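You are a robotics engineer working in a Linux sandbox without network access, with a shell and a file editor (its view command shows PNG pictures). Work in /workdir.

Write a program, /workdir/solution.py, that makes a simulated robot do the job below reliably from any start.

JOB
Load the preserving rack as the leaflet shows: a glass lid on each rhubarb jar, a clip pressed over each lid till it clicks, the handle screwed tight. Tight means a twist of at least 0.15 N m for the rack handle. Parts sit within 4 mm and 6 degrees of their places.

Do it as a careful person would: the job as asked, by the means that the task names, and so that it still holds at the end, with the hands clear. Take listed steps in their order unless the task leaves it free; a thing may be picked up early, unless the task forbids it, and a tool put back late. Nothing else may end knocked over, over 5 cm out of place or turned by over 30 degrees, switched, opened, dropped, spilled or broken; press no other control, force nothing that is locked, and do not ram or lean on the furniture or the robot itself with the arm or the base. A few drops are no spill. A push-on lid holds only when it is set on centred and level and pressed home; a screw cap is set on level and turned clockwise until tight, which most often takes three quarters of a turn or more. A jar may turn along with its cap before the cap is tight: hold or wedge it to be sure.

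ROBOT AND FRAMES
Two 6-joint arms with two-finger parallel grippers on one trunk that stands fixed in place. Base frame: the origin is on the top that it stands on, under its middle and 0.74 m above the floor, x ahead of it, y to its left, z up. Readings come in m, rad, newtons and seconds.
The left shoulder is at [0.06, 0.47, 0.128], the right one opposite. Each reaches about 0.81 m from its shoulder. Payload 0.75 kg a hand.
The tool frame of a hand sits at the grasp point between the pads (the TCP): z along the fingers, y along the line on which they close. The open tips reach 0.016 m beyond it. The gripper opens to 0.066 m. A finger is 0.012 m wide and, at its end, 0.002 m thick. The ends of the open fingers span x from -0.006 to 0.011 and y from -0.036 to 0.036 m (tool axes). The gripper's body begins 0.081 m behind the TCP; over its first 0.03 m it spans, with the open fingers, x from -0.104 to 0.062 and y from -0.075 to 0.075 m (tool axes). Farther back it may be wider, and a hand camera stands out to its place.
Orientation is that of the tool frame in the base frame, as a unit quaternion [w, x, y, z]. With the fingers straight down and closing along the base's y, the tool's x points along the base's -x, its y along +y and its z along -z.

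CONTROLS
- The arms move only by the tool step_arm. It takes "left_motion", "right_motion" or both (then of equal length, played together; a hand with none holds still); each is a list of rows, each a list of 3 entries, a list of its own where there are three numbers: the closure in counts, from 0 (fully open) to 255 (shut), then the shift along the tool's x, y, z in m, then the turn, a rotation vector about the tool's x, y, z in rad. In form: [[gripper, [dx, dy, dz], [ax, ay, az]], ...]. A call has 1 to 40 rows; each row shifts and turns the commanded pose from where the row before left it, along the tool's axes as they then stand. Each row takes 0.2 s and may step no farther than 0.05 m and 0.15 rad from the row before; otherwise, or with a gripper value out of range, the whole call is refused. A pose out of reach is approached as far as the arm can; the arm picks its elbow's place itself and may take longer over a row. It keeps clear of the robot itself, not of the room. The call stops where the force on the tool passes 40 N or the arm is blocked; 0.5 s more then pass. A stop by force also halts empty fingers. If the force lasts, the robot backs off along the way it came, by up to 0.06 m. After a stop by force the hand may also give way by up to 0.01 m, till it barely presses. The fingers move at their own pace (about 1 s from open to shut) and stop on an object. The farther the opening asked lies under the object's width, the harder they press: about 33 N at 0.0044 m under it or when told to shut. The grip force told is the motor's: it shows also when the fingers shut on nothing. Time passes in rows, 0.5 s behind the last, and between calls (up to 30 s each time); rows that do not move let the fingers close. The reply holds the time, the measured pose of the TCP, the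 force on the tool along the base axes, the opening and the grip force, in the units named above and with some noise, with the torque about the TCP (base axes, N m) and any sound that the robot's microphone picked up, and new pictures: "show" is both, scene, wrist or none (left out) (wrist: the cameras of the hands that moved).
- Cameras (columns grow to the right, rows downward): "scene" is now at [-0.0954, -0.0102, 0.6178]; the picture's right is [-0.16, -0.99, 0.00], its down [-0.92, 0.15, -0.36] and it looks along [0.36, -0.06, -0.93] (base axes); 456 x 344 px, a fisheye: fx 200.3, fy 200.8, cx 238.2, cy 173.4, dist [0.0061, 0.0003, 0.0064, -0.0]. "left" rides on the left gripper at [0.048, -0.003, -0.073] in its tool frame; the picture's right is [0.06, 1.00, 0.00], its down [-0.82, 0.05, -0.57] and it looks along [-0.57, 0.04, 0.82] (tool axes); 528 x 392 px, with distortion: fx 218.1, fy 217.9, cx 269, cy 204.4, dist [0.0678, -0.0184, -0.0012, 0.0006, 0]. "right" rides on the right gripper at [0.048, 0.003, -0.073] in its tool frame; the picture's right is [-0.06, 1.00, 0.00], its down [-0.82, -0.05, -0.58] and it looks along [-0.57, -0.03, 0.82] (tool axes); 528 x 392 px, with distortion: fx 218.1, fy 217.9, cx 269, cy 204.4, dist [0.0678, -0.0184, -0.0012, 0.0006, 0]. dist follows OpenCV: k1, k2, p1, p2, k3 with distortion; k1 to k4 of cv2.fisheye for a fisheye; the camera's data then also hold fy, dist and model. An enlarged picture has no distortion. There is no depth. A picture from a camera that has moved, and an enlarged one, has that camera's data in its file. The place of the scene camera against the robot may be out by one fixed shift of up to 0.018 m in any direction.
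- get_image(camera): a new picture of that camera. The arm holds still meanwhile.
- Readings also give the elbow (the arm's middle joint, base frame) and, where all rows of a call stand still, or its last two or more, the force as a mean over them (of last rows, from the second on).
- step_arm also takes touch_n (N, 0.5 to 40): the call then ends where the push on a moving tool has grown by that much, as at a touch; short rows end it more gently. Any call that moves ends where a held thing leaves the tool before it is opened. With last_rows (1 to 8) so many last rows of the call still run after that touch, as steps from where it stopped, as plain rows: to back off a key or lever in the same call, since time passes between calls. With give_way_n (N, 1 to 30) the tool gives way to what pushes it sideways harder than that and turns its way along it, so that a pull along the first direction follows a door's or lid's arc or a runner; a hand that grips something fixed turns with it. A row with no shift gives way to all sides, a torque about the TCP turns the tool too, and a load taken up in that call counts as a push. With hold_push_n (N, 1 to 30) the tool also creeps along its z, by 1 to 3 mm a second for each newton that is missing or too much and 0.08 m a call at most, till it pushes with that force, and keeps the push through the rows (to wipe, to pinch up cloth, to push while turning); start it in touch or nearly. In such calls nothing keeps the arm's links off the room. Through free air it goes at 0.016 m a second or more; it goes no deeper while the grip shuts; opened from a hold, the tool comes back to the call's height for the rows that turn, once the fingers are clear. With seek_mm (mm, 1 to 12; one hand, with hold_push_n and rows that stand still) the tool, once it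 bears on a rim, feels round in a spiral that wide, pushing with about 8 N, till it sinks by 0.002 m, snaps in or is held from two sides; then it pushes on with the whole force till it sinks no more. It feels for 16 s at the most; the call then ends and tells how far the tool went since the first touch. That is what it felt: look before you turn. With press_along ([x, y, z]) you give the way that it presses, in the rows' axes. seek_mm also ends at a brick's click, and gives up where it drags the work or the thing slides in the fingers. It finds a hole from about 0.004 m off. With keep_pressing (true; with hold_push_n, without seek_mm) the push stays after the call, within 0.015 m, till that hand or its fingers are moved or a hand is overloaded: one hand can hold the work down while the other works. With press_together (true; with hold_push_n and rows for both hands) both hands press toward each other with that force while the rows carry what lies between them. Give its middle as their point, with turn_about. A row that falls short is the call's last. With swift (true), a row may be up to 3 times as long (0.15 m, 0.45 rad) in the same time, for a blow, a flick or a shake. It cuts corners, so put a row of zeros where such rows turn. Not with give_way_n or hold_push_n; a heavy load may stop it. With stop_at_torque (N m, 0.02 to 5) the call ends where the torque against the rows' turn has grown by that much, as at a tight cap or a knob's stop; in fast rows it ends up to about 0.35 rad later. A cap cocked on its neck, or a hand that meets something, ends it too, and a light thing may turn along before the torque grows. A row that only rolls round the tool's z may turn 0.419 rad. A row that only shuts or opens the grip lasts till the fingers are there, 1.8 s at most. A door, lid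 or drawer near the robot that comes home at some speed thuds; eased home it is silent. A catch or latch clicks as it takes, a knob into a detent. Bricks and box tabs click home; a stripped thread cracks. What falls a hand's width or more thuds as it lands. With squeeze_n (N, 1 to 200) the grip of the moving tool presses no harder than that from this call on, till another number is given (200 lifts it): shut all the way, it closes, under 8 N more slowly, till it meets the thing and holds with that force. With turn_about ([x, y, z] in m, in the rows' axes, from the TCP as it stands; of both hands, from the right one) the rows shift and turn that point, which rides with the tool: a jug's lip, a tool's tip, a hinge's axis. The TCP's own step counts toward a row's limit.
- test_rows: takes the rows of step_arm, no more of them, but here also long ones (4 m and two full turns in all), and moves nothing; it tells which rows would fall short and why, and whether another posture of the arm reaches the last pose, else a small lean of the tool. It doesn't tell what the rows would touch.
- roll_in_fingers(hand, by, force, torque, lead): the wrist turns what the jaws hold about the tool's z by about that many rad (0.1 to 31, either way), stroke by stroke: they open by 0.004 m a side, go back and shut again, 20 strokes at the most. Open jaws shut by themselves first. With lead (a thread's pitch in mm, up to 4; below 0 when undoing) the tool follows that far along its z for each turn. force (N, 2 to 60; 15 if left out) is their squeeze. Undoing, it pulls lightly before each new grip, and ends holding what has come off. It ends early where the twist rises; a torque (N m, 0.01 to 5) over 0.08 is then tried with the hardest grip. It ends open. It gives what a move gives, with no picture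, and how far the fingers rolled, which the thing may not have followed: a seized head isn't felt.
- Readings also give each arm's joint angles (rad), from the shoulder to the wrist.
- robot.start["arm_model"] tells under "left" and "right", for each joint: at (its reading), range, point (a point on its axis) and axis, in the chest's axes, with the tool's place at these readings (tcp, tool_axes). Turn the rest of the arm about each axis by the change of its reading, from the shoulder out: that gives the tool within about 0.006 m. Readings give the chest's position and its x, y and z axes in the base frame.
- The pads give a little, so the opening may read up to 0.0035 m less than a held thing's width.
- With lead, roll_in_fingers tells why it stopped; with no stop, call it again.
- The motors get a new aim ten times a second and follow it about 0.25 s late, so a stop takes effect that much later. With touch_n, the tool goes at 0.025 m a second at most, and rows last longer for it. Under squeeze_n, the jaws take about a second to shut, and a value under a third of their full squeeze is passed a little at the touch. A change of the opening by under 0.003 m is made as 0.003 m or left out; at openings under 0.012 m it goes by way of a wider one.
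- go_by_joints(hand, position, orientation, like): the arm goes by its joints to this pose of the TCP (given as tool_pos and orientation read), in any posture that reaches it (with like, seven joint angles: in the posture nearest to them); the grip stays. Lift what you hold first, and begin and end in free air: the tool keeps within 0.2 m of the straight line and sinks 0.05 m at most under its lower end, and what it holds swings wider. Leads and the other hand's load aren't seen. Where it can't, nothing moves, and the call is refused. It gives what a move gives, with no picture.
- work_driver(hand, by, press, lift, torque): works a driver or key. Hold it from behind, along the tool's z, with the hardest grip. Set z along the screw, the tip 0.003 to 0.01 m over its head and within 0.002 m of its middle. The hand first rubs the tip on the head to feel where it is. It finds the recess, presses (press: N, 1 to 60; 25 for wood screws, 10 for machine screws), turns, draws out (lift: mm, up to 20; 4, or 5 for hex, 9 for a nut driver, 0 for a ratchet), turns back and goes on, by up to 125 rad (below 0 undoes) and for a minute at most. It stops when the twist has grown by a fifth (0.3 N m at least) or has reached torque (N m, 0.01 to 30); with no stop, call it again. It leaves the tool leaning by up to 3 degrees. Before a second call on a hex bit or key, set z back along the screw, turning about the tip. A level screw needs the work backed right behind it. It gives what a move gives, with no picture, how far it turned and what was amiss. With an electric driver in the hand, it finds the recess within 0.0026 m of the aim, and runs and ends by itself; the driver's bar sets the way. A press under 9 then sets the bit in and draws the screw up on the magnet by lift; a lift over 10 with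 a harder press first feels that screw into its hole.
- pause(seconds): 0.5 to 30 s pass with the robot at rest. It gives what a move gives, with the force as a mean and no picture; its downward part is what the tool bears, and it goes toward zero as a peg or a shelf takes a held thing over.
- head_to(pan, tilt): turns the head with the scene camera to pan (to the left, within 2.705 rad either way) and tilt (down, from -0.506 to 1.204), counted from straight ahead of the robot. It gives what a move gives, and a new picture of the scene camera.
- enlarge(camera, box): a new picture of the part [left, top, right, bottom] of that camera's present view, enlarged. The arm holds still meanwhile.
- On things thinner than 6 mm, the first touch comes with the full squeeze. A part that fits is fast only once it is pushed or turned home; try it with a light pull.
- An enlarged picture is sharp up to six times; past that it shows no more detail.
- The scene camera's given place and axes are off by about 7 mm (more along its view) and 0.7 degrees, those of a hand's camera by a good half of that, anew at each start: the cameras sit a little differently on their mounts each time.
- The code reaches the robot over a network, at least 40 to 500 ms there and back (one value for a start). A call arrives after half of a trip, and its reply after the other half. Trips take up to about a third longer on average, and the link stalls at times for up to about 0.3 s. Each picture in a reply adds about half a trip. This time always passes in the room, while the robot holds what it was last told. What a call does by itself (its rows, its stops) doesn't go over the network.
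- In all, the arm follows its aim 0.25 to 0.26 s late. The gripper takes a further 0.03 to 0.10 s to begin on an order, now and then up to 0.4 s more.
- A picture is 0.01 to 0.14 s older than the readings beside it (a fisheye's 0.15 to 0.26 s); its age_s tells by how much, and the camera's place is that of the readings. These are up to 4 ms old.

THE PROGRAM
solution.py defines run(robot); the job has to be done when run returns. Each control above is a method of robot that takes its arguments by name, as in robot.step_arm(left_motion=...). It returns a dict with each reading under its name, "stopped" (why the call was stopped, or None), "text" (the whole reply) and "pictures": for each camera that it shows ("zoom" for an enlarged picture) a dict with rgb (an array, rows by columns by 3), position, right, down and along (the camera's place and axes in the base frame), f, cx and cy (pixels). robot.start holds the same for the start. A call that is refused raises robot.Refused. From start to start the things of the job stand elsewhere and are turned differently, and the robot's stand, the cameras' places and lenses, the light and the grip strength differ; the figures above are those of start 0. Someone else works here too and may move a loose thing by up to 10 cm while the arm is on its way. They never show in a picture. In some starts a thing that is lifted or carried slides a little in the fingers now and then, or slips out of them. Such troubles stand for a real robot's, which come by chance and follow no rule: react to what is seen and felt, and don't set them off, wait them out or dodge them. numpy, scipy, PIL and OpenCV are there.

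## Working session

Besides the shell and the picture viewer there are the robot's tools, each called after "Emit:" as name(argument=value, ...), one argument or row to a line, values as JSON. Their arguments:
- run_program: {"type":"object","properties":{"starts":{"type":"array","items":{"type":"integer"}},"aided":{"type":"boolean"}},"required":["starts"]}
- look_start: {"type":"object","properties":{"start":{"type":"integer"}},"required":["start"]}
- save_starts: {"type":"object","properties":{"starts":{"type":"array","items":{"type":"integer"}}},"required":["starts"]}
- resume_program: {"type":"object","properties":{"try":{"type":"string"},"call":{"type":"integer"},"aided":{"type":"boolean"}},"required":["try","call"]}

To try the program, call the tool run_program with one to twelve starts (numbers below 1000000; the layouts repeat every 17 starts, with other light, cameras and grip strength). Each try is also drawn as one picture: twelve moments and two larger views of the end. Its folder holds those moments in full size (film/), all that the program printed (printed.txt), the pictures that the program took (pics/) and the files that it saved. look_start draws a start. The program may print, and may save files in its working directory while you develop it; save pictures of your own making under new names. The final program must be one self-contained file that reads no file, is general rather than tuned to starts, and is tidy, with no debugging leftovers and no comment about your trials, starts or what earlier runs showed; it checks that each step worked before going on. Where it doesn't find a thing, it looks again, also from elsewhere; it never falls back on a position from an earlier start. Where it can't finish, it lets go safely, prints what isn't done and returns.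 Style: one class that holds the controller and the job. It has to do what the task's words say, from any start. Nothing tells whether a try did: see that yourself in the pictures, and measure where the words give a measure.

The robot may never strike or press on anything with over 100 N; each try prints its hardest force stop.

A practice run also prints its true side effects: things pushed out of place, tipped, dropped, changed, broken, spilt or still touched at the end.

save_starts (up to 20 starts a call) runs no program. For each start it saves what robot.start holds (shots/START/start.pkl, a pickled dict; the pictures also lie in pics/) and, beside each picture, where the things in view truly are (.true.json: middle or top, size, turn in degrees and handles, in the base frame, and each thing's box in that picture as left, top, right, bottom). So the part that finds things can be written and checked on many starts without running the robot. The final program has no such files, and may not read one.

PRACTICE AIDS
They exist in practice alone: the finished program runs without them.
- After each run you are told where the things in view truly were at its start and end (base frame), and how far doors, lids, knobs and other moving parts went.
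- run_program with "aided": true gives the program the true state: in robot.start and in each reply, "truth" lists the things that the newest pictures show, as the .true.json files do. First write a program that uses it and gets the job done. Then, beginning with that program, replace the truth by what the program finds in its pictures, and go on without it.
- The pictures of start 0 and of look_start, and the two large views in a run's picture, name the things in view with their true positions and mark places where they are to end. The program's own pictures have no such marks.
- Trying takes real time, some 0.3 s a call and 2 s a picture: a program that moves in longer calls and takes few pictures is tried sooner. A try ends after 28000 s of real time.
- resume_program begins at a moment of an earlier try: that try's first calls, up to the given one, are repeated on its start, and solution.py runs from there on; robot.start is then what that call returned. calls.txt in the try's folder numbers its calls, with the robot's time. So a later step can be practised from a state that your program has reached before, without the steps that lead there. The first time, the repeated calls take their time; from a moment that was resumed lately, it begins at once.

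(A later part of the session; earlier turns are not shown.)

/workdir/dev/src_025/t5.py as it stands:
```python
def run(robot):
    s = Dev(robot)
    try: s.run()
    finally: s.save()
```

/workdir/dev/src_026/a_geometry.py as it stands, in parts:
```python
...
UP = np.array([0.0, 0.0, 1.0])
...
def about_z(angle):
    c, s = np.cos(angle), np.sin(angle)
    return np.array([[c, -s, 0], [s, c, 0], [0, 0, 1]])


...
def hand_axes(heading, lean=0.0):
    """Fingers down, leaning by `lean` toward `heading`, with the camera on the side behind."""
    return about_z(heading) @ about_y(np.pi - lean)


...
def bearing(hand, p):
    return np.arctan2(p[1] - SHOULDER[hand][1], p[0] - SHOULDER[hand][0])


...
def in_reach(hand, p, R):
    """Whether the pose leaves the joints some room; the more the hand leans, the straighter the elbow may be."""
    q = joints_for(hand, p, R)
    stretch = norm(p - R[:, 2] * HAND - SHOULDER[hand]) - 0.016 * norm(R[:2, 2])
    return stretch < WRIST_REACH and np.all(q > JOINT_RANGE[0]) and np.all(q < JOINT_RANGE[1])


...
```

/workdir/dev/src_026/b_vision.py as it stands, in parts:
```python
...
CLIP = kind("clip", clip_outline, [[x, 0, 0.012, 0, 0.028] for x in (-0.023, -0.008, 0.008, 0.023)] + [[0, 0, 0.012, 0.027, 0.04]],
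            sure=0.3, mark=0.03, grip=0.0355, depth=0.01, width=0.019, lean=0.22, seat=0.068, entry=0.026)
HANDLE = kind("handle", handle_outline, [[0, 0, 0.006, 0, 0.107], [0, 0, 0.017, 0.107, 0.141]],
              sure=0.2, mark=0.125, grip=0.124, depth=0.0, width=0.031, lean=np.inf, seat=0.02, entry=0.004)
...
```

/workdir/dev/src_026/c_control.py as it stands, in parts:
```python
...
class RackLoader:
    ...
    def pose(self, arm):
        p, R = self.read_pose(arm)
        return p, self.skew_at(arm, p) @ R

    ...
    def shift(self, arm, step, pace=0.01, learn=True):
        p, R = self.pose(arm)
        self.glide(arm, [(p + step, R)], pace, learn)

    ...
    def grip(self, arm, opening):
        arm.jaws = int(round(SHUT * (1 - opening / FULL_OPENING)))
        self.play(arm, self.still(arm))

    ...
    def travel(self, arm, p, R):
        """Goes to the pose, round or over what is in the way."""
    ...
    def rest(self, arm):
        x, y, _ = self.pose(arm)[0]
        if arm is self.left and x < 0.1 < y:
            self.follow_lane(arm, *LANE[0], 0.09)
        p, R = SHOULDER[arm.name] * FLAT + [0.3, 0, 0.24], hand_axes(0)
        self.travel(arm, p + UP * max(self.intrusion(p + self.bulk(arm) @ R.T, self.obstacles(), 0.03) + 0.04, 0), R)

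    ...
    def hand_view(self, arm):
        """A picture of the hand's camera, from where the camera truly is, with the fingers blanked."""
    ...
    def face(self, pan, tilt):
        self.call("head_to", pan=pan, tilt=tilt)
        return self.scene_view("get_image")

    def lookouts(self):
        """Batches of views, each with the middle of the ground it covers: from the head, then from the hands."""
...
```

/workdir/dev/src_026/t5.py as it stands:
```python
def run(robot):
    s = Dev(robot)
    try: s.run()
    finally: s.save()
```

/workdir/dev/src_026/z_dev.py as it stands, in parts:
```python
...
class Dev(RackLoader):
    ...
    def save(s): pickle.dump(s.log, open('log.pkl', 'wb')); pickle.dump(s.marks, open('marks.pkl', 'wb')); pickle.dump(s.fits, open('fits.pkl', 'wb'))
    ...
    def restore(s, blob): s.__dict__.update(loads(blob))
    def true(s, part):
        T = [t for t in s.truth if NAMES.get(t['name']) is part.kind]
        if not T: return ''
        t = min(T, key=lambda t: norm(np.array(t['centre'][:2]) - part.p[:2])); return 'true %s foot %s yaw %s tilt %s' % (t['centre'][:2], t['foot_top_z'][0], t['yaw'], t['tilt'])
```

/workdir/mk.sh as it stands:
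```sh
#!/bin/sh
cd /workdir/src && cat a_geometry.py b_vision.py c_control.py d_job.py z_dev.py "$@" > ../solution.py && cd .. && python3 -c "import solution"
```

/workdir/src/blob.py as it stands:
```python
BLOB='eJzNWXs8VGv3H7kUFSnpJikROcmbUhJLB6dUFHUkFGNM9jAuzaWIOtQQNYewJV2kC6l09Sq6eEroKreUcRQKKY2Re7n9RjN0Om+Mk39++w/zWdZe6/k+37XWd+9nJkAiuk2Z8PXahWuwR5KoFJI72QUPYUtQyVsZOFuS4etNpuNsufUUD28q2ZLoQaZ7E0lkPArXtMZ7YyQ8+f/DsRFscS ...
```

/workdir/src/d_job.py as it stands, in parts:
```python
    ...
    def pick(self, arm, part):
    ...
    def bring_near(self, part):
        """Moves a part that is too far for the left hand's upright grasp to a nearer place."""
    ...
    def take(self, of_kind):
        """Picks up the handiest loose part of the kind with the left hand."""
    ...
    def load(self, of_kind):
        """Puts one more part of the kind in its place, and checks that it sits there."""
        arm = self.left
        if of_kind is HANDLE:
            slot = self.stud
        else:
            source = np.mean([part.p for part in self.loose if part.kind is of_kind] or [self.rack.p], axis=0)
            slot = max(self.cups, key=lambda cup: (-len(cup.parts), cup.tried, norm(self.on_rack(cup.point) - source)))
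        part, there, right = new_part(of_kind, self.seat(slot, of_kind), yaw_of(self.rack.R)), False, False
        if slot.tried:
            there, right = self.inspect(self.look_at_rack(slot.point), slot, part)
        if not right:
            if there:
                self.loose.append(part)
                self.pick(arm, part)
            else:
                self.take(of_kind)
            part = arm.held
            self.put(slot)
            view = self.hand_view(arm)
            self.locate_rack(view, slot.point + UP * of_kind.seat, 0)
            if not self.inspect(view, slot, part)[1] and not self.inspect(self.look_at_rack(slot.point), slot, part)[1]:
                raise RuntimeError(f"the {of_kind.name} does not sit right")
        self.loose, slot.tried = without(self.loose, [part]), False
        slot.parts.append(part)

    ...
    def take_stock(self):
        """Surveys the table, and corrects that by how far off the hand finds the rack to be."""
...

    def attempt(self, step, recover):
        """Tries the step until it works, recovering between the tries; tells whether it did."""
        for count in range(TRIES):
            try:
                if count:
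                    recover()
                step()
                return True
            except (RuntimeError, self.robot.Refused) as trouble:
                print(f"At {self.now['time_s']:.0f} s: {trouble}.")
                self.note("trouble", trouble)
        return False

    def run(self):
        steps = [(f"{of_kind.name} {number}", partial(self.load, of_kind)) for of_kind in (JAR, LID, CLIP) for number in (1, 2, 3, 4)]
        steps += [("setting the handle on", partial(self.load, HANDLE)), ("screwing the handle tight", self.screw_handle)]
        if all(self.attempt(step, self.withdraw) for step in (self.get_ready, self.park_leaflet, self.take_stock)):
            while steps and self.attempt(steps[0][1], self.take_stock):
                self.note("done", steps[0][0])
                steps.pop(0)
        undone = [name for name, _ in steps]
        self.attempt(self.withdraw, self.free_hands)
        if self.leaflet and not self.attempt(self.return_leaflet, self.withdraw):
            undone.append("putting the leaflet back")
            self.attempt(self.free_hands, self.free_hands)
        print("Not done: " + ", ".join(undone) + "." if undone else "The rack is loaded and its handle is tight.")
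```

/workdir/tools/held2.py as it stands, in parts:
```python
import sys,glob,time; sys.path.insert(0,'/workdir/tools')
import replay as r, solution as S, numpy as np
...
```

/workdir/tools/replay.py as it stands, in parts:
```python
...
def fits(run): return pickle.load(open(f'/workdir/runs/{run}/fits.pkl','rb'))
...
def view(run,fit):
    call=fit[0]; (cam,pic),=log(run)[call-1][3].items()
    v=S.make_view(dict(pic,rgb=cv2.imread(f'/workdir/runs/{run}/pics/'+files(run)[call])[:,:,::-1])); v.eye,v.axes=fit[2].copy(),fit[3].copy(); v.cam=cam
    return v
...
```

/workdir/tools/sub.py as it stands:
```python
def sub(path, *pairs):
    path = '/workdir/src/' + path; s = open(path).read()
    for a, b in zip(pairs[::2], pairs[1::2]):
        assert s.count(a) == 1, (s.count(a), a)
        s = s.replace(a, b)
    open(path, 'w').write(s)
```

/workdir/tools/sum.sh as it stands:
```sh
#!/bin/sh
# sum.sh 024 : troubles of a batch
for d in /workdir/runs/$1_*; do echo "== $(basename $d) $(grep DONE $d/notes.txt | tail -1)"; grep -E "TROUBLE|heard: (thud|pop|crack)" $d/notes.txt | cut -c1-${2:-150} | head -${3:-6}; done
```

```bash
cd /workdir; python3 - <<'E'
import json
for t in json.load(open('shots/3/pics/000_scene.true.json'))['things']:
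    if t['name'] in('spring clip','lid board'): print(t)
E
cat > src/t7.py <<'E'
def run(robot):
    s = Dev(robot); s.restore(BLOB); a = s.left
    def true_clip():
        s.face(0.3, 1.05)
        return min([t for t in s.truth if t['name'] == 'spring clip'], key=lambda t: t['centre'][2])
    try:
        clip, = [p for p in s.loose if p.kind is CLIP]
        s.bring_near(clip)
        for k in range(8):
            s.pick(a, clip); s.shift(a, UP * (0.002 + 0.003 * k), 0.02)
            a.held = None; s.grip(a, 0.026); s.grip(a, 0.066); s.shift(a, UP * 0.06, 0.03)
            t = true_clip(); print(k, t['centre'], t['yaw'], t['tilt'], t['foot_top_z'])
            clip.p, clip.R = np.r_[t['centre'][:2], t['foot_top_z'][0]], about_z(np.radians(t['yaw']))
            if t['tilt'] > 20: break
        print(t)
        for dh, lean, back in ((0, 0, .1), (0, 0, .05), (0, .8, .08), (0, .8, .04), (.8, .3, .07), (-.8, .3, .07)):
            R = hand_axes(bearing('left', clip.p) + dh, lean); p = clip.p + 0.03 * UP - back * R[:, 2]
            if in_reach('left', p, R): s.travel(a, p, R); v = s.hand_view(a); s.fits.append((len(s.log), 'view', v.eye.copy(), v.axes.copy(), [], [], 0, 0, 0, s.pose(a)))
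        s.rest(a); next(s.lookouts())
    finally: s.save()
E
./mk.sh blob.py t7.py; cat tools/replay.py
```

```text
{'name': 'spring clip', 'centre': [0.746, 0.263, 0.029], 'size': [0.064, 0.018, 0.04], 'yaw': 43.0, 'tilt': 0, 'foot_top_z': [0.009, 0.049], 'box': [172, 93, 184, 105]}
{'name': 'spring clip', 'centre': [0.707, 0.311, 0.029], 'size': [0.064, 0.018, 0.04], 'yaw': 34.0, 'tilt': 0, 'foot_top_z': [0.009, 0.049], 'box': [162, 98, 173, 111]}
{'name': 'spring clip', 'centre': [0.668, 0.36, 0.029], 'size': [0.064, 0.018, 0.04], 'yaw': 41.0, 'tilt': 0, 'foot_top_z': [0.009, 0.049]}
{'name': 'spring clip', 'centre': [0.629, 0.408, 0.029], 'size': [0.064, 0.018, 0.04], 'yaw': 36.0, 'tilt': 0, 'foot_top_z': [0.009, 0.049]}
{'name': 'lid board', 'centre': [0.606, 0.285, 0.005], 'size': [0.3, 0.29, 0.009], 'yaw': 39.0, 'tilt': 0, 'foot_top_z': [0.0, 0.009], 'box': [130, 92, 213, 157]}
"""rebuild the views of a run: View(run, call) -> view, tool pose, opening"""
import sys,pickle,json,cv2,os,numpy as np
sys.path.insert(0,'/workdir'); import solution as S
from functools import lru_cache
@lru_cache(None)
def log(run): return pickle.load(open(f'/workdir/runs/{run}/log.pkl','rb'))
@lru_cache(None)
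def fits(run): return pickle.load(open(f'/workdir/runs/{run}/fits.pkl','rb'))
@lru_cache(None)
def files(run):
    fs=sorted(f for f in os.listdir(f'/workdir/runs/{run}/pics') if f.endswith('png') and not f.startswith('000')); out={}; k=0
    for i,e in enumerate(log(run)):
        for c in e[3]: out[i+1]=fs[k]; k+=1
    return out
def opening(run,call,hand='left'):
    return next(e[2][hand+'_opening'] for e in log(run)[:call][::-1] if hand+'_opening' in e[2])
def view(run,fit):
    call=fit[0]; (cam,pic),=log(run)[call-1][3].items()
    v=S.make_view(dict(pic,rgb=cv2.imread(f'/workdir/runs/{run}/pics/'+files(run)[call])[:,:,::-1])); v.eye,v.axes=fit[2].copy(),fit[3].copy(); v.cam=cam
    return v
def mask(v,p,R,w,corners):
    v.hidden[:]=0
    for side in(-1,1):
        rim=np.linspace(corners,np.roll(corners,-1,0),6).reshape(-1,3)*[1,side,1]
        cv2.fillConvexPoly(v.hidden,cv2.convexHull(S.project(v,rim@R.T+p).astype(np.int32)),1)
def old(w): return np.array([[0.01, w - 0.002, 0.019], [-0.006, w - 0.002, 0.019], [-0.03, w + 0.002, -0.05],[0.02, w + 0.004, -0.06], [0.03, w + 0.05, -0.055], [0.022, w + 0.026, -0.02]])
def part(t):
    from types import SimpleNamespace as N
    return N(kind=S.KINDS[t[0]],p=t[1].copy(),R=t[2].copy())
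def new(w): return np.array([[0.009, w - 0.0015, 0.018], [-0.005, w - 0.0015, 0.018], [-0.03, w + 0.003, -0.05], [0.024, w + 0.004, -0.05], [0.026, w + 0.04, -0.055], [0.009, w + 0.004, 0.018]])
```

Emit:
resume_program(
  try="026_start83",
  call=539,
  aided=true,
)

```text
start 83: the program ran to its end; ended at 994 s after 145 calls; force stops 0; side effects: none; picture: runs/028_start83/film.png
truly, at the start (base frame, m): preserving rack middle [0.401, 0.15, 0.014], turned 55.0 degrees; rhubarb jar middle [0.204, -0.083, 0.047], turned 45.0 degrees; glass lid middle [0.619, 0.192, 0.018], turned 40.0 degrees; rhubarb jar middle [0.296, -0.041, 0.047], turned 13.0 degrees; glass lid middle [0.683, 0.259, 0.018], turned 40.0 degrees; rhubarb jar middle [0.245, -0.193, 0.047], turned 58.0 degrees; glass lid middle [0.558, 0.265, 0.018], turned 40.0 degrees; rhubarb jar middle [0.343, -0.141, 0.047], turned 25.0 degrees; glass lid middle [0.622, 0.331, 0.018], turned 40.0 degrees; spring clip middle [0.781, 0.302, 0.029], turned 44.0 degrees; spring clip middle [0.741, 0.349, 0.029], turned 35.0 degrees; spring clip middle [0.701, 0.397, 0.029], turned 42.0 degrees; spring clip middle [0.662, 0.444, 0.029], turned 37.0 degrees; rack handle middle [0.095, -0.099, 0.08], turned 33.0 degrees; preserving rack leaflet middle [0.148, 0.252, 0.133], turned 48.0 degrees; lid board middle [0.641, 0.321, 0.005], turned 40.0 degrees
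truly, at the end (base frame, m): preserving rack middle [0.401, 0.15, 0.014], turned 55.0 degrees; rhubarb jar middle [0.465, 0.162, 0.045], turned 87.0 degrees; glass lid middle [0.392, 0.215, 0.085], turned 28.0 degrees; rhubarb jar middle [0.391, 0.214, 0.045], turned 38.0 degrees; glass lid middle [0.466, 0.161, 0.085], turned 20.0 degrees; rhubarb jar middle [0.413, 0.088, 0.045], turned 76.0 degrees; glass lid middle [0.34, 0.141, 0.085], turned 13.0 degrees; rhubarb jar middle [0.339, 0.14, 0.045], turned 58.0 degrees; glass lid middle [0.412, 0.089, 0.085], turned 9.0 degrees; spring clip middle [0.568, 0.224, 0.018], turned -38.0 degrees; spring clip middle [0.391, 0.214, 0.088], turned 55.0 degrees; spring clip middle [0.413, 0.088, 0.088], turned 54.0 degrees; spring clip middle [0.339, 0.14, 0.088], turned 53.0 degrees; rack handle middle [0.095, -0.099, 0.08], turned 33.0 degrees; lid board middle [0.641, 0.321, 0.005], turned 40.0 degrees; jar board middle [0.228, -0.12, 0.025], turned 33.0 degrees
0 [0.563, 0.262, 0.029] 41.0 0 [0.009, 0.049]
1 [0.569, 0.268, 0.029] 15.0 0 [0.009, 0.049]
2 [0.576, 0.269, 0.029] 3.0 0 [0.009, 0.049]
3 [0.584, 0.269, 0.029] 6.0 0 [0.009, 0.049]
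4 [0.584, 0.266, 0.029] -2.0 0 [0.009, 0.049]
5 [0.568, 0.224, 0.018] -38.0 90 [0.009, 0.027]
{'name': 'spring clip', 'centre': [0.568, 0.224, 0.018], 'size': [0.064, 0.018, 0.04], 'yaw': -38.0, 'tilt': 90, 'foot_top_z': [0.009, 0.027]}
```

```bash
cd /workdir; python3 - <<'E'
import sys; sys.path.insert(0,'tools')
import replay as r, cv2, numpy as np
run='028_start83'
vs=[r.view(run,f) for f in r.fits(run) if f[1]=='view']
ims=[v.rgb[:,:,::-1] for v in vs]
while len(ims)<6: ims.append(ims[0]*0)
cv2.imwrite('view/a.png',np.vstack([np.hstack(ims[:3]),np.hstack(ims[3:6])])); print(len(vs))
E
```

```text
2
```

View /workdir/view/a.png

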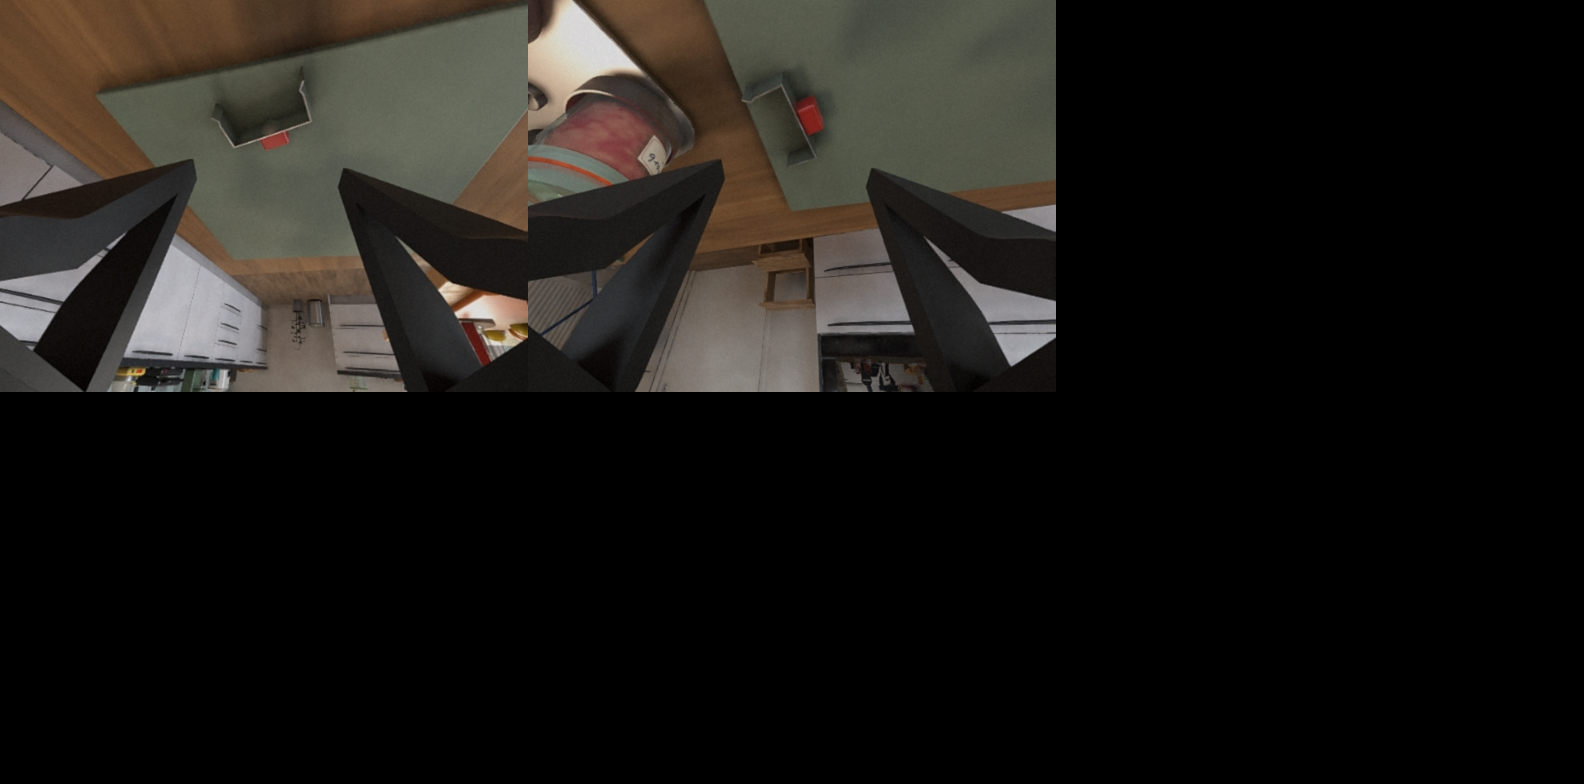

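```bash
cd /workdir/src && cat > /tmp/e.py <<'E'
import sys; sys.path.insert(0,'/workdir/tools')
from sub import sub
sub('d_job.py', '''        if slot.tried:
            there, right''','''        if slot.tried and not arm.held:
            there, right''','''            else:
                self.take(of_kind)
            part = arm.held''','''            elif not arm.held:
                self.take(of_kind)
            part = arm.held''','''    def attempt(self, step, recover):''','''    def start_over(self):
        """Gets ready to repeat a step.  The handle would not stand on the table, so it stays in the hand."""
        if self.left.held and self.left.held.kind is HANDLE:
            self.shift(self.left, 0.02 * UP, learn=False)
        else:
            self.take_stock()

    def attempt(self, step, recover):''','''self.attempt(steps[0][1], self.take_stock)''','''self.attempt(steps[0][1], self.start_over)''')
E
python3 /tmp/e.py; cd ..; ./mk.sh t5.py; python3 - <<'E'
print([(n,n%17) for n in range(65,130) if n not in (66,68,72,73,83,100,79,96,76,93,70,87)])
E
```

```text
[(65, 14), (67, 16), (69, 1), (71, 3), (74, 6), (75, 7), (77, 9), (78, 10), (80, 12), (81, 13), (82, 14), (84, 16), (85, 0), (86, 1), (88, 3), (89, 4), (90, 5), (91, 6), (92, 7), (94, 9), (95, 10), (97, 12), (98, 13), (99, 14), (101, 16), (102, 0), (103, 1), (104, 2), (105, 3), (106, 4), (107, 5), (108, 6), (109, 7), (110, 8), (111, 9), (112, 10), (113, 11), (114, 12), (115, 13), (116, 14), (117, 15), (118, 16), (119, 0), (120, 1), (121, 2), (122, 3), (123, 4), (124, 5), (125, 6), (126, 7), (127, 8), (128, 9), (129, 10)]
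```

Emit:
run_program(
  starts=[65,82,99,104,121,113,78,95,67,81,110,117],
  aided=true,
)

```text
start 65: the program ran to its end; ended at 1104 s after 815 calls; force stops 0; side effects: none; picture: runs/029_start65/film.png
truly, at the start (base frame, m): preserving rack middle [0.368, 0.128, 0.014], turned 59.0 degrees; rhubarb jar middle [0.164, -0.117, 0.047], turned 61.0 degrees; glass lid middle [0.604, 0.135, 0.018], turned 46.0 degrees; rhubarb jar middle [0.241, -0.051, 0.047], turned 29.0 degrees; glass lid middle [0.661, 0.208, 0.018], turned 46.0 degrees; rhubarb jar middle [0.234, -0.211, 0.047], turned 74.0 degrees; glass lid middle [0.536, 0.201, 0.018], turned 46.0 degrees; rhubarb jar middle [0.314, -0.134, 0.047], turned 41.0 degrees; glass lid middle [0.593, 0.274, 0.018], turned 46.0 degrees; spring clip middle [0.754, 0.261, 0.029], turned 50.0 degrees; spring clip middle [0.71, 0.305, 0.029], turned 41.0 degrees; spring clip middle [0.665, 0.348, 0.029], turned 48.0 degrees; spring clip middle [0.62, 0.391, 0.029], turned 43.0 degrees; rack handle middle [0.064, -0.163, 0.08], turned 49.0 degrees; preserving rack leaflet middle [0.273, 0.36, 0.133], turned 43.0 degrees; lid board middle [0.613, 0.266, 0.005], turned 46.0 degrees
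truly, at the end (base frame, m): preserving rack middle [0.368, 0.128, 0.014], turned 59.0 degrees; rhubarb jar middle [0.43, 0.143, 0.045], turned 99.0 degrees; glass lid middle [0.354, 0.19, 0.085], turned 34.0 degrees; rhubarb jar middle [0.353, 0.19, 0.045], turned 57.0 degrees; glass lid middle [0.431, 0.144, 0.085], turned 24.0 degrees; rhubarb jar middle [0.384, 0.067, 0.045], turned 109.0 degrees; glass lid middle [0.307, 0.115, 0.085], turned 15.0 degrees; rhubarb jar middle [0.307, 0.114, 0.045], turned 73.0 degrees; glass lid middle [0.385, 0.067, 0.085], turned 15.0 degrees; spring clip middle [0.43, 0.143, 0.088], turned 57.0 degrees; spring clip middle [0.353, 0.19, 0.088], turned 57.0 degrees; spring clip middle [0.384, 0.067, 0.088], turned 58.0 degrees; spring clip middle [0.307, 0.114, 0.088], turned 57.0 degrees; rack handle middle [0.368, 0.128, 0.086], turned 109.0 degrees; preserving rack leaflet middle [0.268, 0.363, 0.133], turned 47.0 degrees; jar board middle [0.198, -0.146, 0.025], turned 49.0 degrees
At 262 s: the jar is not where it was.
The rack is loaded and its handle is tight.

start 82: the program ran to its end; ended at 1177 s after 809 calls; force stops 0; side effects: none; picture: runs/029_start82/film.png
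truly, at the start (base frame, m): preserving rack middle [0.368, 0.128, 0.014], turned 59.0 degrees; rhubarb jar middle [0.164, -0.117, 0.047], turned 61.0 degrees; glass lid middle [0.604, 0.135, 0.018], turned 46.0 degrees; rhubarb jar middle [0.241, -0.051, 0.047], turned 29.0 degrees; glass lid middle [0.661, 0.208, 0.018], turned 46.0 degrees; rhubarb jar middle [0.234, -0.211, 0.047], turned 74.0 degrees; glass lid middle [0.536, 0.201, 0.018], turned 46.0 degrees; rhubarb jar middle [0.314, -0.134, 0.047], turned 41.0 degrees; glass lid middle [0.593, 0.274, 0.018], turned 46.0 degrees; spring clip middle [0.754, 0.261, 0.029], turned 50.0 degrees; spring clip middle [0.71, 0.305, 0.029], turned 41.0 degrees; spring clip middle [0.665, 0.348, 0.029], turned 48.0 degrees; spring clip middle [0.62, 0.391, 0.029], turned 43.0 degrees; rack handle middle [0.064, -0.163, 0.08], turned 49.0 degrees; preserving rack leaflet middle [0.276, 0.358, 0.133], turned 43.0 degrees; lid board middle [0.613, 0.266, 0.005], turned 46.0 degrees
truly, at the end (base frame, m): preserving rack middle [0.368, 0.128, 0.014], turned 59.0 degrees; rhubarb jar middle [0.431, 0.143, 0.045], turned 102.0 degrees; glass lid middle [0.353, 0.191, 0.085], turned 40.0 degrees; rhubarb jar middle [0.353, 0.19, 0.045], turned 61.0 degrees; glass lid middle [0.431, 0.143, 0.085], turned 26.0 degrees; rhubarb jar middle [0.384, 0.066, 0.045], turned 103.0 degrees; glass lid middle [0.306, 0.115, 0.085], turned 14.0 degrees; rhubarb jar middle [0.306, 0.114, 0.045], turned 78.0 degrees; glass lid middle [0.385, 0.065, 0.085], turned 11.0 degrees; spring clip middle [0.431, 0.143, 0.088], turned 58.0 degrees; spring clip middle [0.353, 0.19, 0.088], turned 57.0 degrees; spring clip middle [0.384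, 0.066, 0.088], turned 59.0 degrees; spring clip middle [0.306, 0.114, 0.088], turned 58.0 degrees; rack handle middle [0.368, 0.128, 0.086], turned 113.0 degrees; preserving rack leaflet middle [0.272, 0.363, 0.133], turned 45.0 degrees; jar board middle [0.198, -0.146, 0.025], turned 49.0 degrees
The rack is loaded and its handle is tight.

start 99: the simulator could not run this start; take another

start 104: the simulator could not run this start; take another

start 121: the program ran to its end; ended at 1039 s after 733 calls; force stops 0; side effects: none; picture: runs/029_start121/film.png
truly, at the start (base frame, m): preserving rack middle [0.349, 0.106, 0.014], turned 28.0 degrees; rhubarb jar middle [0.176, -0.117, 0.047], turned 57.0 degrees; glass lid middle [0.614, 0.136, 0.018], turned 51.0 degrees; rhubarb jar middle [0.257, -0.057, 0.047], turned 25.0 degrees; glass lid middle [0.665, 0.214, 0.018], turned 51.0 degrees; rhubarb jar middle [0.24, -0.216, 0.047], turned 70.0 degrees; glass lid middle [0.541, 0.196, 0.018], turned 51.0 degrees; rhubarb jar middle [0.324, -0.146, 0.047], turned 37.0 degrees; glass lid middle [0.591, 0.273, 0.018], turned 51.0 degrees; spring clip middle [0.753, 0.275, 0.029], turned 55.0 degrees; spring clip middle [0.705, 0.314, 0.029], turned 46.0 degrees; spring clip middle [0.657, 0.353, 0.029], turned 53.0 degrees; spring clip middle [0.608, 0.392, 0.029], turned 48.0 degrees; rack handle middle [0.073, -0.156, 0.08], turned 45.0 degrees; preserving rack leaflet middle [0.222, 0.245, 0.147], turned 61.0 degrees; jar board middle [0.208, -0.149, 0.025], turned 45.0 degrees
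truly, at the end (base frame, m): preserving rack middle [0.35, 0.105, 0.014], turned 28.0 degrees; rhubarb jar middle [0.41, 0.086, 0.045], turned 86.0 degrees; glass lid middle [0.371, 0.167, 0.085], turned 40.0 degrees; rhubarb jar middle [0.37, 0.166, 0.045], turned 54.0 degrees; glass lid middle [0.411, 0.087, 0.085], turned 31.0 degrees; rhubarb jar middle [0.331, 0.045, 0.045], turned 88.0 degrees; glass lid middle [0.289, 0.123, 0.085], turned 20.0 degrees; rhubarb jar middle [0.289, 0.124, 0.045], turned 58.0 degrees; glass lid middle [0.331, 0.046, 0.085], turned 11.0 degrees; spring clip middle [0.41, 0.086, 0.088], turned 29.0 degrees; spring clip middle [0.37, 0.166, 0.088], turned 30.0 degrees; spring clip middle [0.289, 0.124, 0.088], turned 29.0 degrees; spring clip middle [0.331, 0.045, 0.088], turned 30.0 degrees; rack handle middle [0.35, 0.105, 0.086], turned 85.0 degrees; preserving rack leaflet middle [0.201, 0.253, 0.133], turned 58.0 degrees; jar board middle [0.208, -0.149, 0.025], turned 45.0 degrees
The rack is loaded and its handle is tight.

start 113: the program ran to its end; ended at 1070 s after 793 calls; force stops 0; side effects: none; picture: runs/029_start113/film.png
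truly, at the start (base frame, m): preserving rack middle [0.354, 0.132, 0.014], turned 37.0 degrees; rhubarb jar middle [0.17, -0.12, 0.047], turned 52.0 degrees; glass lid middle [0.617, 0.137, 0.018], turned 44.0 degrees; rhubarb jar middle [0.256, -0.067, 0.047], turned 20.0 degrees; glass lid middle [0.676, 0.208, 0.018], turned 44.0 degrees; rhubarb jar middle [0.225, -0.224, 0.047], turned 65.0 degrees; glass lid middle [0.551, 0.206, 0.018], turned 44.0 degrees; rhubarb jar middle [0.315, -0.161, 0.047], turned 32.0 degrees; glass lid middle [0.611, 0.276, 0.018], turned 44.0 degrees; spring clip middle [0.772, 0.257, 0.029], turned 48.0 degrees; spring clip middle [0.729, 0.302, 0.029], turned 39.0 degrees; spring clip middle [0.686, 0.347, 0.029], turned 46.0 degrees; spring clip middle [0.644, 0.392, 0.029], turned 41.0 degrees; rack handle middle [0.064, -0.149, 0.08], turned 40.0 degrees; preserving rack leaflet middle [0.194, 0.295, 0.133], turned 41.0 degrees; jar board middle [0.199, -0.154, 0.025], turned 40.0 degrees
truly, at the end (base frame, m): preserving rack middle [0.355, 0.132, 0.014], turned 37.0 degrees; rhubarb jar middle [0.418, 0.123, 0.045], turned 91.0 degrees; glass lid middle [0.364, 0.194, 0.085], turned 36.0 degrees; rhubarb jar middle [0.364, 0.194, 0.045], turned 52.0 degrees; glass lid middle [0.418, 0.122, 0.085], turned 23.0 degrees; rhubarb jar middle [0.346, 0.068, 0.045], turned 83.0 degrees; glass lid middle [0.29, 0.139, 0.085], turned 13.0 degrees; rhubarb jar middle [0.291, 0.139, 0.045], turned 64.0 degrees; glass lid middle [0.345, 0.068, 0.085], turned 15.0 degrees; spring clip middle [0.418, 0.123, 0.088], turned 38.0 degrees; spring clip middle [0.364, 0.194, 0.088], turned 40.0 degrees; spring clip middle [0.346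, 0.068, 0.088], turned 39.0 degrees; spring clip middle [0.291, 0.139, 0.088], turned 39.0 degrees; rack handle middle [0.355, 0.132, 0.086], turned 81.0 degrees; preserving rack leaflet middle [0.19, 0.3, 0.133], turned 42.0 degrees; jar board middle [0.199, -0.154, 0.025], turned 40.0 degrees
At 420 s: the lid is not where it was.
The rack is loaded and its handle is tight.

start 78: the program ran to its end; ended at 1104 s after 804 calls; force stops 0; side effects: none; picture: runs/029_start78/film.png
truly, at the start (base frame, m): preserving rack middle [0.363, 0.127, 0.014], turned 30.0 degrees; rhubarb jar middle [0.162, -0.117, 0.047], turned 54.0 degrees; glass lid middle [0.605, 0.162, 0.018], turned 44.0 degrees; rhubarb jar middle [0.246, -0.061, 0.047], turned 22.0 degrees; glass lid middle [0.664, 0.234, 0.018], turned 44.0 degrees; rhubarb jar middle [0.22, -0.219, 0.047], turned 67.0 degrees; glass lid middle [0.538, 0.23, 0.018], turned 44.0 degrees; rhubarb jar middle [0.308, -0.153, 0.047], turned 34.0 degrees; glass lid middle [0.597, 0.301, 0.018], turned 44.0 degrees; spring clip middle [0.758, 0.284, 0.029], turned 48.0 degrees; spring clip middle [0.715, 0.329, 0.029], turned 39.0 degrees; spring clip middle [0.671, 0.373, 0.029], turned 46.0 degrees; spring clip middle [0.628, 0.417, 0.029], turned 41.0 degrees; rack handle middle [0.057, -0.151, 0.08], turned 42.0 degrees; preserving rack leaflet middle [0.264, 0.341, 0.133], turned 44.0 degrees; jar board middle [0.192, -0.15, 0.025], turned 42.0 degrees
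truly, at the end (base frame, m): preserving rack middle [0.363, 0.128, 0.014], turned 30.0 degrees; rhubarb jar middle [0.424, 0.111, 0.045], turned 90.0 degrees; glass lid middle [0.38, 0.189, 0.085], turned 35.0 degrees; rhubarb jar middle [0.38, 0.189, 0.045], turned 53.0 degrees; glass lid middle [0.424, 0.11, 0.085], turned 25.0 degrees; rhubarb jar middle [0.346, 0.065, 0.045], turned 95.0 degrees; glass lid middle [0.303, 0.145, 0.085], turned 17.0 degrees; rhubarb jar middle [0.303, 0.144, 0.045], turned 67.0 degrees; glass lid middle [0.347, 0.065, 0.085], turned 3.0 degrees; spring clip middle [0.424, 0.111, 0.088], turned 30.0 degrees; spring clip middle [0.38, 0.189, 0.088], turned 30.0 degrees; spring clip middle [0.303, 0.144, 0.088], turned 28.0 degrees; spring clip middle [0.346, 0.065, 0.088], turned 31.0 degrees; rack handle middle [0.363, 0.128, 0.086], turned 80.0 degrees; preserving rack leaflet middle [0.266, 0.335, 0.133], turned 39.0 degrees; jar board middle [0.192, -0.15, 0.025], turned 42.0 degrees
The rack is loaded and its handle is tight.

start 95: the simulator could not run this start; take another

start 67: the program ran to its end; ended at 1067 s after 738 calls; force stops 0; side effects: none; picture: runs/029_start67/film.png
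truly, at the start (base frame, m): preserving rack middle [0.35, 0.124, 0.014], turned 64.0 degrees; rhubarb jar middle [0.157, -0.108, 0.047], turned 53.0 degrees; glass lid middle [0.585, 0.155, 0.018], turned 44.0 degrees; rhubarb jar middle [0.243, -0.054, 0.047], turned 21.0 degrees; glass lid middle [0.644, 0.225, 0.018], turned 44.0 degrees; rhubarb jar middle [0.214, -0.211, 0.047], turned 66.0 degrees; glass lid middle [0.519, 0.223, 0.018], turned 44.0 degrees; rhubarb jar middle [0.303, -0.147, 0.047], turned 33.0 degrees; glass lid middle [0.579, 0.294, 0.018], turned 44.0 degrees; spring clip middle [0.74, 0.275, 0.029], turned 48.0 degrees; spring clip middle [0.697, 0.32, 0.029], turned 39.0 degrees; spring clip middle [0.654, 0.365, 0.029], turned 46.0 degrees; spring clip middle [0.611, 0.409, 0.029], turned 41.0 degrees; rack handle middle [0.052, -0.139, 0.08], turned 41.0 degrees; preserving rack leaflet middle [0.16, 0.265, 0.133], turned 43.0 degrees; jar board middle [0.187, -0.142, 0.025], turned 41.0 degrees
truly, at the end (base frame, m): preserving rack middle [0.35, 0.124, 0.014], turned 64.0 degrees; rhubarb jar middle [0.33, 0.184, 0.045], turned 83.0 degrees; glass lid middle [0.331, 0.184, 0.085], turned 24.0 degrees; rhubarb jar middle [0.411, 0.145, 0.045], turned 49.0 degrees; glass lid middle [0.411, 0.146, 0.085], turned 22.0 degrees; rhubarb jar middle [0.37, 0.063, 0.045], turned 85.0 degrees; glass lid middle [0.291, 0.105, 0.085], turned 17.0 degrees; rhubarb jar middle [0.29, 0.104, 0.045], turned 61.0 degrees; glass lid middle [0.371, 0.062, 0.085], turned 13.0 degrees; spring clip middle [0.411, 0.145, 0.088], turned 63.0 degrees; spring clip middle [0.33, 0.184, 0.088], turned 62.0 degrees; spring clip middle [0.37, 0.063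, 0.088], turned 63.0 degrees; spring clip middle [0.29, 0.104, 0.088], turned 64.0 degrees; rack handle middle [0.35, 0.124, 0.086], turned 114.0 degrees; preserving rack leaflet middle [0.171, 0.257, 0.133], turned 43.0 degrees; jar board middle [0.187, -0.142, 0.025], turned 41.0 degrees
truly, parts that move: citrus press lever turns from 80 (shut) to 0 (open) degrees: 80 at the start, 80 to 80 on the way, 80 at the end
The rack is loaded and its handle is tight.

start 81: the program ran to its end; ended at 1236 s after 804 calls; force stops 0; side effects: none; picture: runs/029_start81/film.png
truly, at the start (base frame, m): preserving rack middle [0.345, 0.104, 0.014], turned 36.0 degrees; rhubarb jar middle [0.158, -0.107, 0.047], turned 60.0 degrees; glass lid middle [0.582, 0.166, 0.018], turned 45.0 degrees; rhubarb jar middle [0.236, -0.042, 0.047], turned 28.0 degrees; glass lid middle [0.64, 0.238, 0.018], turned 45.0 degrees; rhubarb jar middle [0.227, -0.202, 0.047], turned 73.0 degrees; glass lid middle [0.515, 0.233, 0.018], turned 45.0 degrees; rhubarb jar middle [0.308, -0.126, 0.047], turned 40.0 degrees; glass lid middle [0.572, 0.305, 0.018], turned 45.0 degrees; spring clip middle [0.734, 0.29, 0.029], turned 49.0 degrees; spring clip middle [0.69, 0.334, 0.029], turned 40.0 degrees; spring clip middle [0.646, 0.377, 0.029], turned 47.0 degrees; spring clip middle [0.602, 0.421, 0.029], turned 42.0 degrees; rack handle middle [0.058, -0.151, 0.08], turned 48.0 degrees; lid board middle [0.592, 0.297, 0.005], turned 45.0 degrees; preserving rack leaflet middle [0.143, 0.243, 0.133], turned 38.0 degrees
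truly, at the end (base frame, m): preserving rack middle [0.345, 0.103, 0.014], turned 36.0 degrees; rhubarb jar middle [0.409, 0.093, 0.045], turned 92.0 degrees; glass lid middle [0.355, 0.164, 0.085], turned 29.0 degrees; rhubarb jar middle [0.355, 0.165, 0.045], turned 61.0 degrees; glass lid middle [0.409, 0.092, 0.085], turned 14.0 degrees; rhubarb jar middle [0.335, 0.041, 0.045], turned 89.0 degrees; glass lid middle [0.282, 0.112, 0.085], turned 17.0 degrees; rhubarb jar middle [0.282, 0.113, 0.045], turned 71.0 degrees; glass lid middle [0.335, 0.042, 0.085], turned 7.0 degrees; spring clip middle [0.409, 0.093, 0.088], turned 34.0 degrees; spring clip middle [0.355, 0.165, 0.088], turned 39.0 degrees; spring clip middle [0.282, 0.113, 0.088], turned 36.0 degrees; spring clip middle [0.335, 0.041, 0.088], turned 37.0 degrees; rack handle middle [0.345, 0.103, 0.086], turned 88.0 degrees; preserving rack leaflet middle [0.14, 0.248, 0.133], turned 47.0 degrees; jar board middle [0.191, -0.136, 0.025], turned 48.0 degrees
truly, parts that move: citrus press lever turns from 80 (shut) to 0 (open) degrees: 80 at the start, 80 to 80 on the way, 80 at the end
The rack is loaded and its handle is tight.

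start 110: the program ran to its end; ended at 1060 s after 806 calls; force stops 0; side effects: none; picture: runs/029_start110/film.png
truly, at the start (base frame, m): preserving rack middle [0.354, 0.12, 0.014], turned 24.0 degrees; rhubarb jar middle [0.166, -0.11, 0.047], turned 59.0 degrees; glass lid middle [0.615, 0.142, 0.018], turned 45.0 degrees; rhubarb jar middle [0.245, -0.047, 0.047], turned 27.0 degrees; glass lid middle [0.673, 0.214, 0.018], turned 45.0 degrees; rhubarb jar middle [0.234, -0.206, 0.047], turned 72.0 degrees; glass lid middle [0.548, 0.21, 0.018], turned 45.0 degrees; rhubarb jar middle [0.316, -0.132, 0.047], turned 39.0 degrees; glass lid middle [0.606, 0.281, 0.018], turned 45.0 degrees; spring clip middle [0.768, 0.265, 0.029], turned 49.0 degrees; spring clip middle [0.724, 0.309, 0.029], turned 40.0 degrees; spring clip middle [0.68, 0.353, 0.029], turned 47.0 degrees; spring clip middle [0.637, 0.397, 0.029], turned 42.0 degrees; rack handle middle [0.065, -0.153, 0.08], turned 47.0 degrees; preserving rack leaflet middle [0.218, 0.275, 0.137], turned 61.0 degrees; lid board middle [0.626, 0.273, 0.005], turned 45.0 degrees
truly, at the end (base frame, m): preserving rack middle [0.354, 0.12, 0.014], turned 24.0 degrees; rhubarb jar middle [0.295, 0.142, 0.045], turned 80.0 degrees; glass lid middle [0.378, 0.178, 0.085], turned 34.0 degrees; rhubarb jar middle [0.378, 0.179, 0.045], turned 58.0 degrees; glass lid middle [0.415, 0.097, 0.085], turned 15.0 degrees; rhubarb jar middle [0.332, 0.061, 0.045], turned 93.0 degrees; glass lid middle [0.295, 0.142, 0.085], turned 12.0 degrees; rhubarb jar middle [0.414, 0.097, 0.045], turned 68.0 degrees; glass lid middle [0.333, 0.06, 0.085], turned 4.0 degrees; spring clip middle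 [0.378, 0.179, 0.088], turned 24.0 degrees; spring clip middle [0.414, 0.097, 0.088], turned 24.0 degrees; spring clip middle [0.295, 0.142, 0.088], turned 24.0 degrees; spring clip middle [0.332, 0.061, 0.088], turned 23.0 degrees; rack handle middle [0.354, 0.12, 0.086], turned 75.0 degrees; preserving rack leaflet middle [0.205, 0.278, 0.133], turned 56.0 degrees; jar board middle [0.199, -0.14, 0.025], turned 47.0 degrees
The rack is loaded and its handle is tight.

start 117: the program ran to its end; ended at 1645 s after 994 calls; force stops 0; side effects: none; picture: runs/029_start117/film.png
truly, at the start (base frame, m): preserving rack middle [0.401, 0.15, 0.014], turned 55.0 degrees; rhubarb jar middle [0.204, -0.083, 0.047], turned 45.0 degrees; glass lid middle [0.619, 0.192, 0.018], turned 40.0 degrees; rhubarb jar middle [0.296, -0.041, 0.047], turned 13.0 degrees; glass lid middle [0.683, 0.259, 0.018], turned 40.0 degrees; rhubarb jar middle [0.245, -0.193, 0.047], turned 58.0 degrees; glass lid middle [0.558, 0.265, 0.018], turned 40.0 degrees; rhubarb jar middle [0.343, -0.141, 0.047], turned 25.0 degrees; glass lid middle [0.622, 0.331, 0.018], turned 40.0 degrees; spring clip middle [0.781, 0.302, 0.029], turned 44.0 degrees; spring clip middle [0.741, 0.349, 0.029], turned 35.0 degrees; spring clip middle [0.701, 0.397, 0.029], turned 42.0 degrees; spring clip middle [0.662, 0.444, 0.029], turned 37.0 degrees; rack handle middle [0.095, -0.099, 0.08], turned 33.0 degrees; preserving rack leaflet middle [0.148, 0.252, 0.133], turned 48.0 degrees; lid board middle [0.641, 0.321, 0.005], turned 40.0 degrees
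truly, at the end (base frame, m): preserving rack middle [0.402, 0.15, 0.014], turned 55.0 degrees; rhubarb jar middle [0.465, 0.161, 0.045], turned 91.0 degrees; glass lid middle [0.393, 0.213, 0.085], turned 32.0 degrees; rhubarb jar middle [0.392, 0.213, 0.045], turned 45.0 degrees; glass lid middle [0.466, 0.161, 0.085], turned 26.0 degrees; rhubarb jar middle [0.413, 0.088, 0.045], turned 89.0 degrees; glass lid middle [0.338, 0.138, 0.085], turned 11.0 degrees; rhubarb jar middle [0.339, 0.138, 0.045], turned 54.0 degrees; glass lid middle [0.414, 0.089, 0.085], turned 10.0 degrees; spring clip middle [0.465, 0.161, 0.088], turned 55.0 degrees; spring clip middle [0.392, 0.213, 0.088], turned 56.0 degrees; spring clip middle [0.413, 0.088, 0.088], turned 54.0 degrees; spring clip middle [0.339, 0.138, 0.088], turned 55.0 degrees; rack handle middle [0.402, 0.15, 0.086], turned 81.0 degrees; preserving rack leaflet middle [0.144, 0.254, 0.133], turned 51.0 degrees; jar board middle [0.228, -0.12, 0.025], turned 33.0 degrees
At 454 s: the lid slipped out of the fingers.
At 1000 s: the clip does not go home.
At 1134 s: the handle is not where it was.
At 1505 s: the leaflet is not back in its place.
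At 1577 s: the leaflet is not back in its place.
The rack is loaded and its handle is tight.
```

```bash
cd /workdir; cp -r src dev/src_029; tools/sum.sh 029 170 8; cat tools/tr.py | head -20
```

```text
== 029_start110 782 DONE screwing the handle tight t 1004
== 029_start113 768 DONE screwing the handle tight t 1013
295 TROUBLE the lid is not where it was ['load', 'take', 'bring_near', 'pick', 'reach_for', 'locate']
== 029_start117 911 DONE screwing the handle tight t 1443
270 TROUBLE the lid slipped out of the fingers ['load', 'put', 'hover', 'travel', 'glide', 'glide', 'play']
625 TROUBLE the clip does not go home ['load', 'put']
694 TROUBLE the handle is not where it was ['load', 'take', 'pick', 'reach_for', 'locate']
935 TROUBLE the leaflet is not back in its place ['return_leaflet']
966 TROUBLE the leaflet is not back in its place ['return_leaflet']
== 029_start121 707 DONE screwing the handle tight t 977
== 029_start65 790 DONE screwing the handle tight t 1047
169 TROUBLE the jar is not where it was ['load', 'take', 'bring_near', 'pick', 'reach_for', 'locate']
== 029_start67 715 DONE screwing the handle tight t 1009
== 029_start78 780 DONE screwing the handle tight t 1047
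== 029_start81 779 DONE screwing the handle tight t 1173
== 029_start82 785 DONE screwing the handle tight t 1117
import sys; sys.path.insert(0,'/workdir/tools')
import replay as r
run,a,b,name=sys.argv[1],int(sys.argv[2]),int(sys.argv[3]),sys.argv[4]
L=r.log(run); seen=set()
for i in range(max(a-1,0),min(b,len(L))):
    for t in L[i][2].get('truth') or []:
        k=(t['name'],tuple(t['centre']),t.get('yaw'),t.get('tilt'))
        if name in t['name'] and k not in seen: seen.add(k); print(i+1,*k)
```

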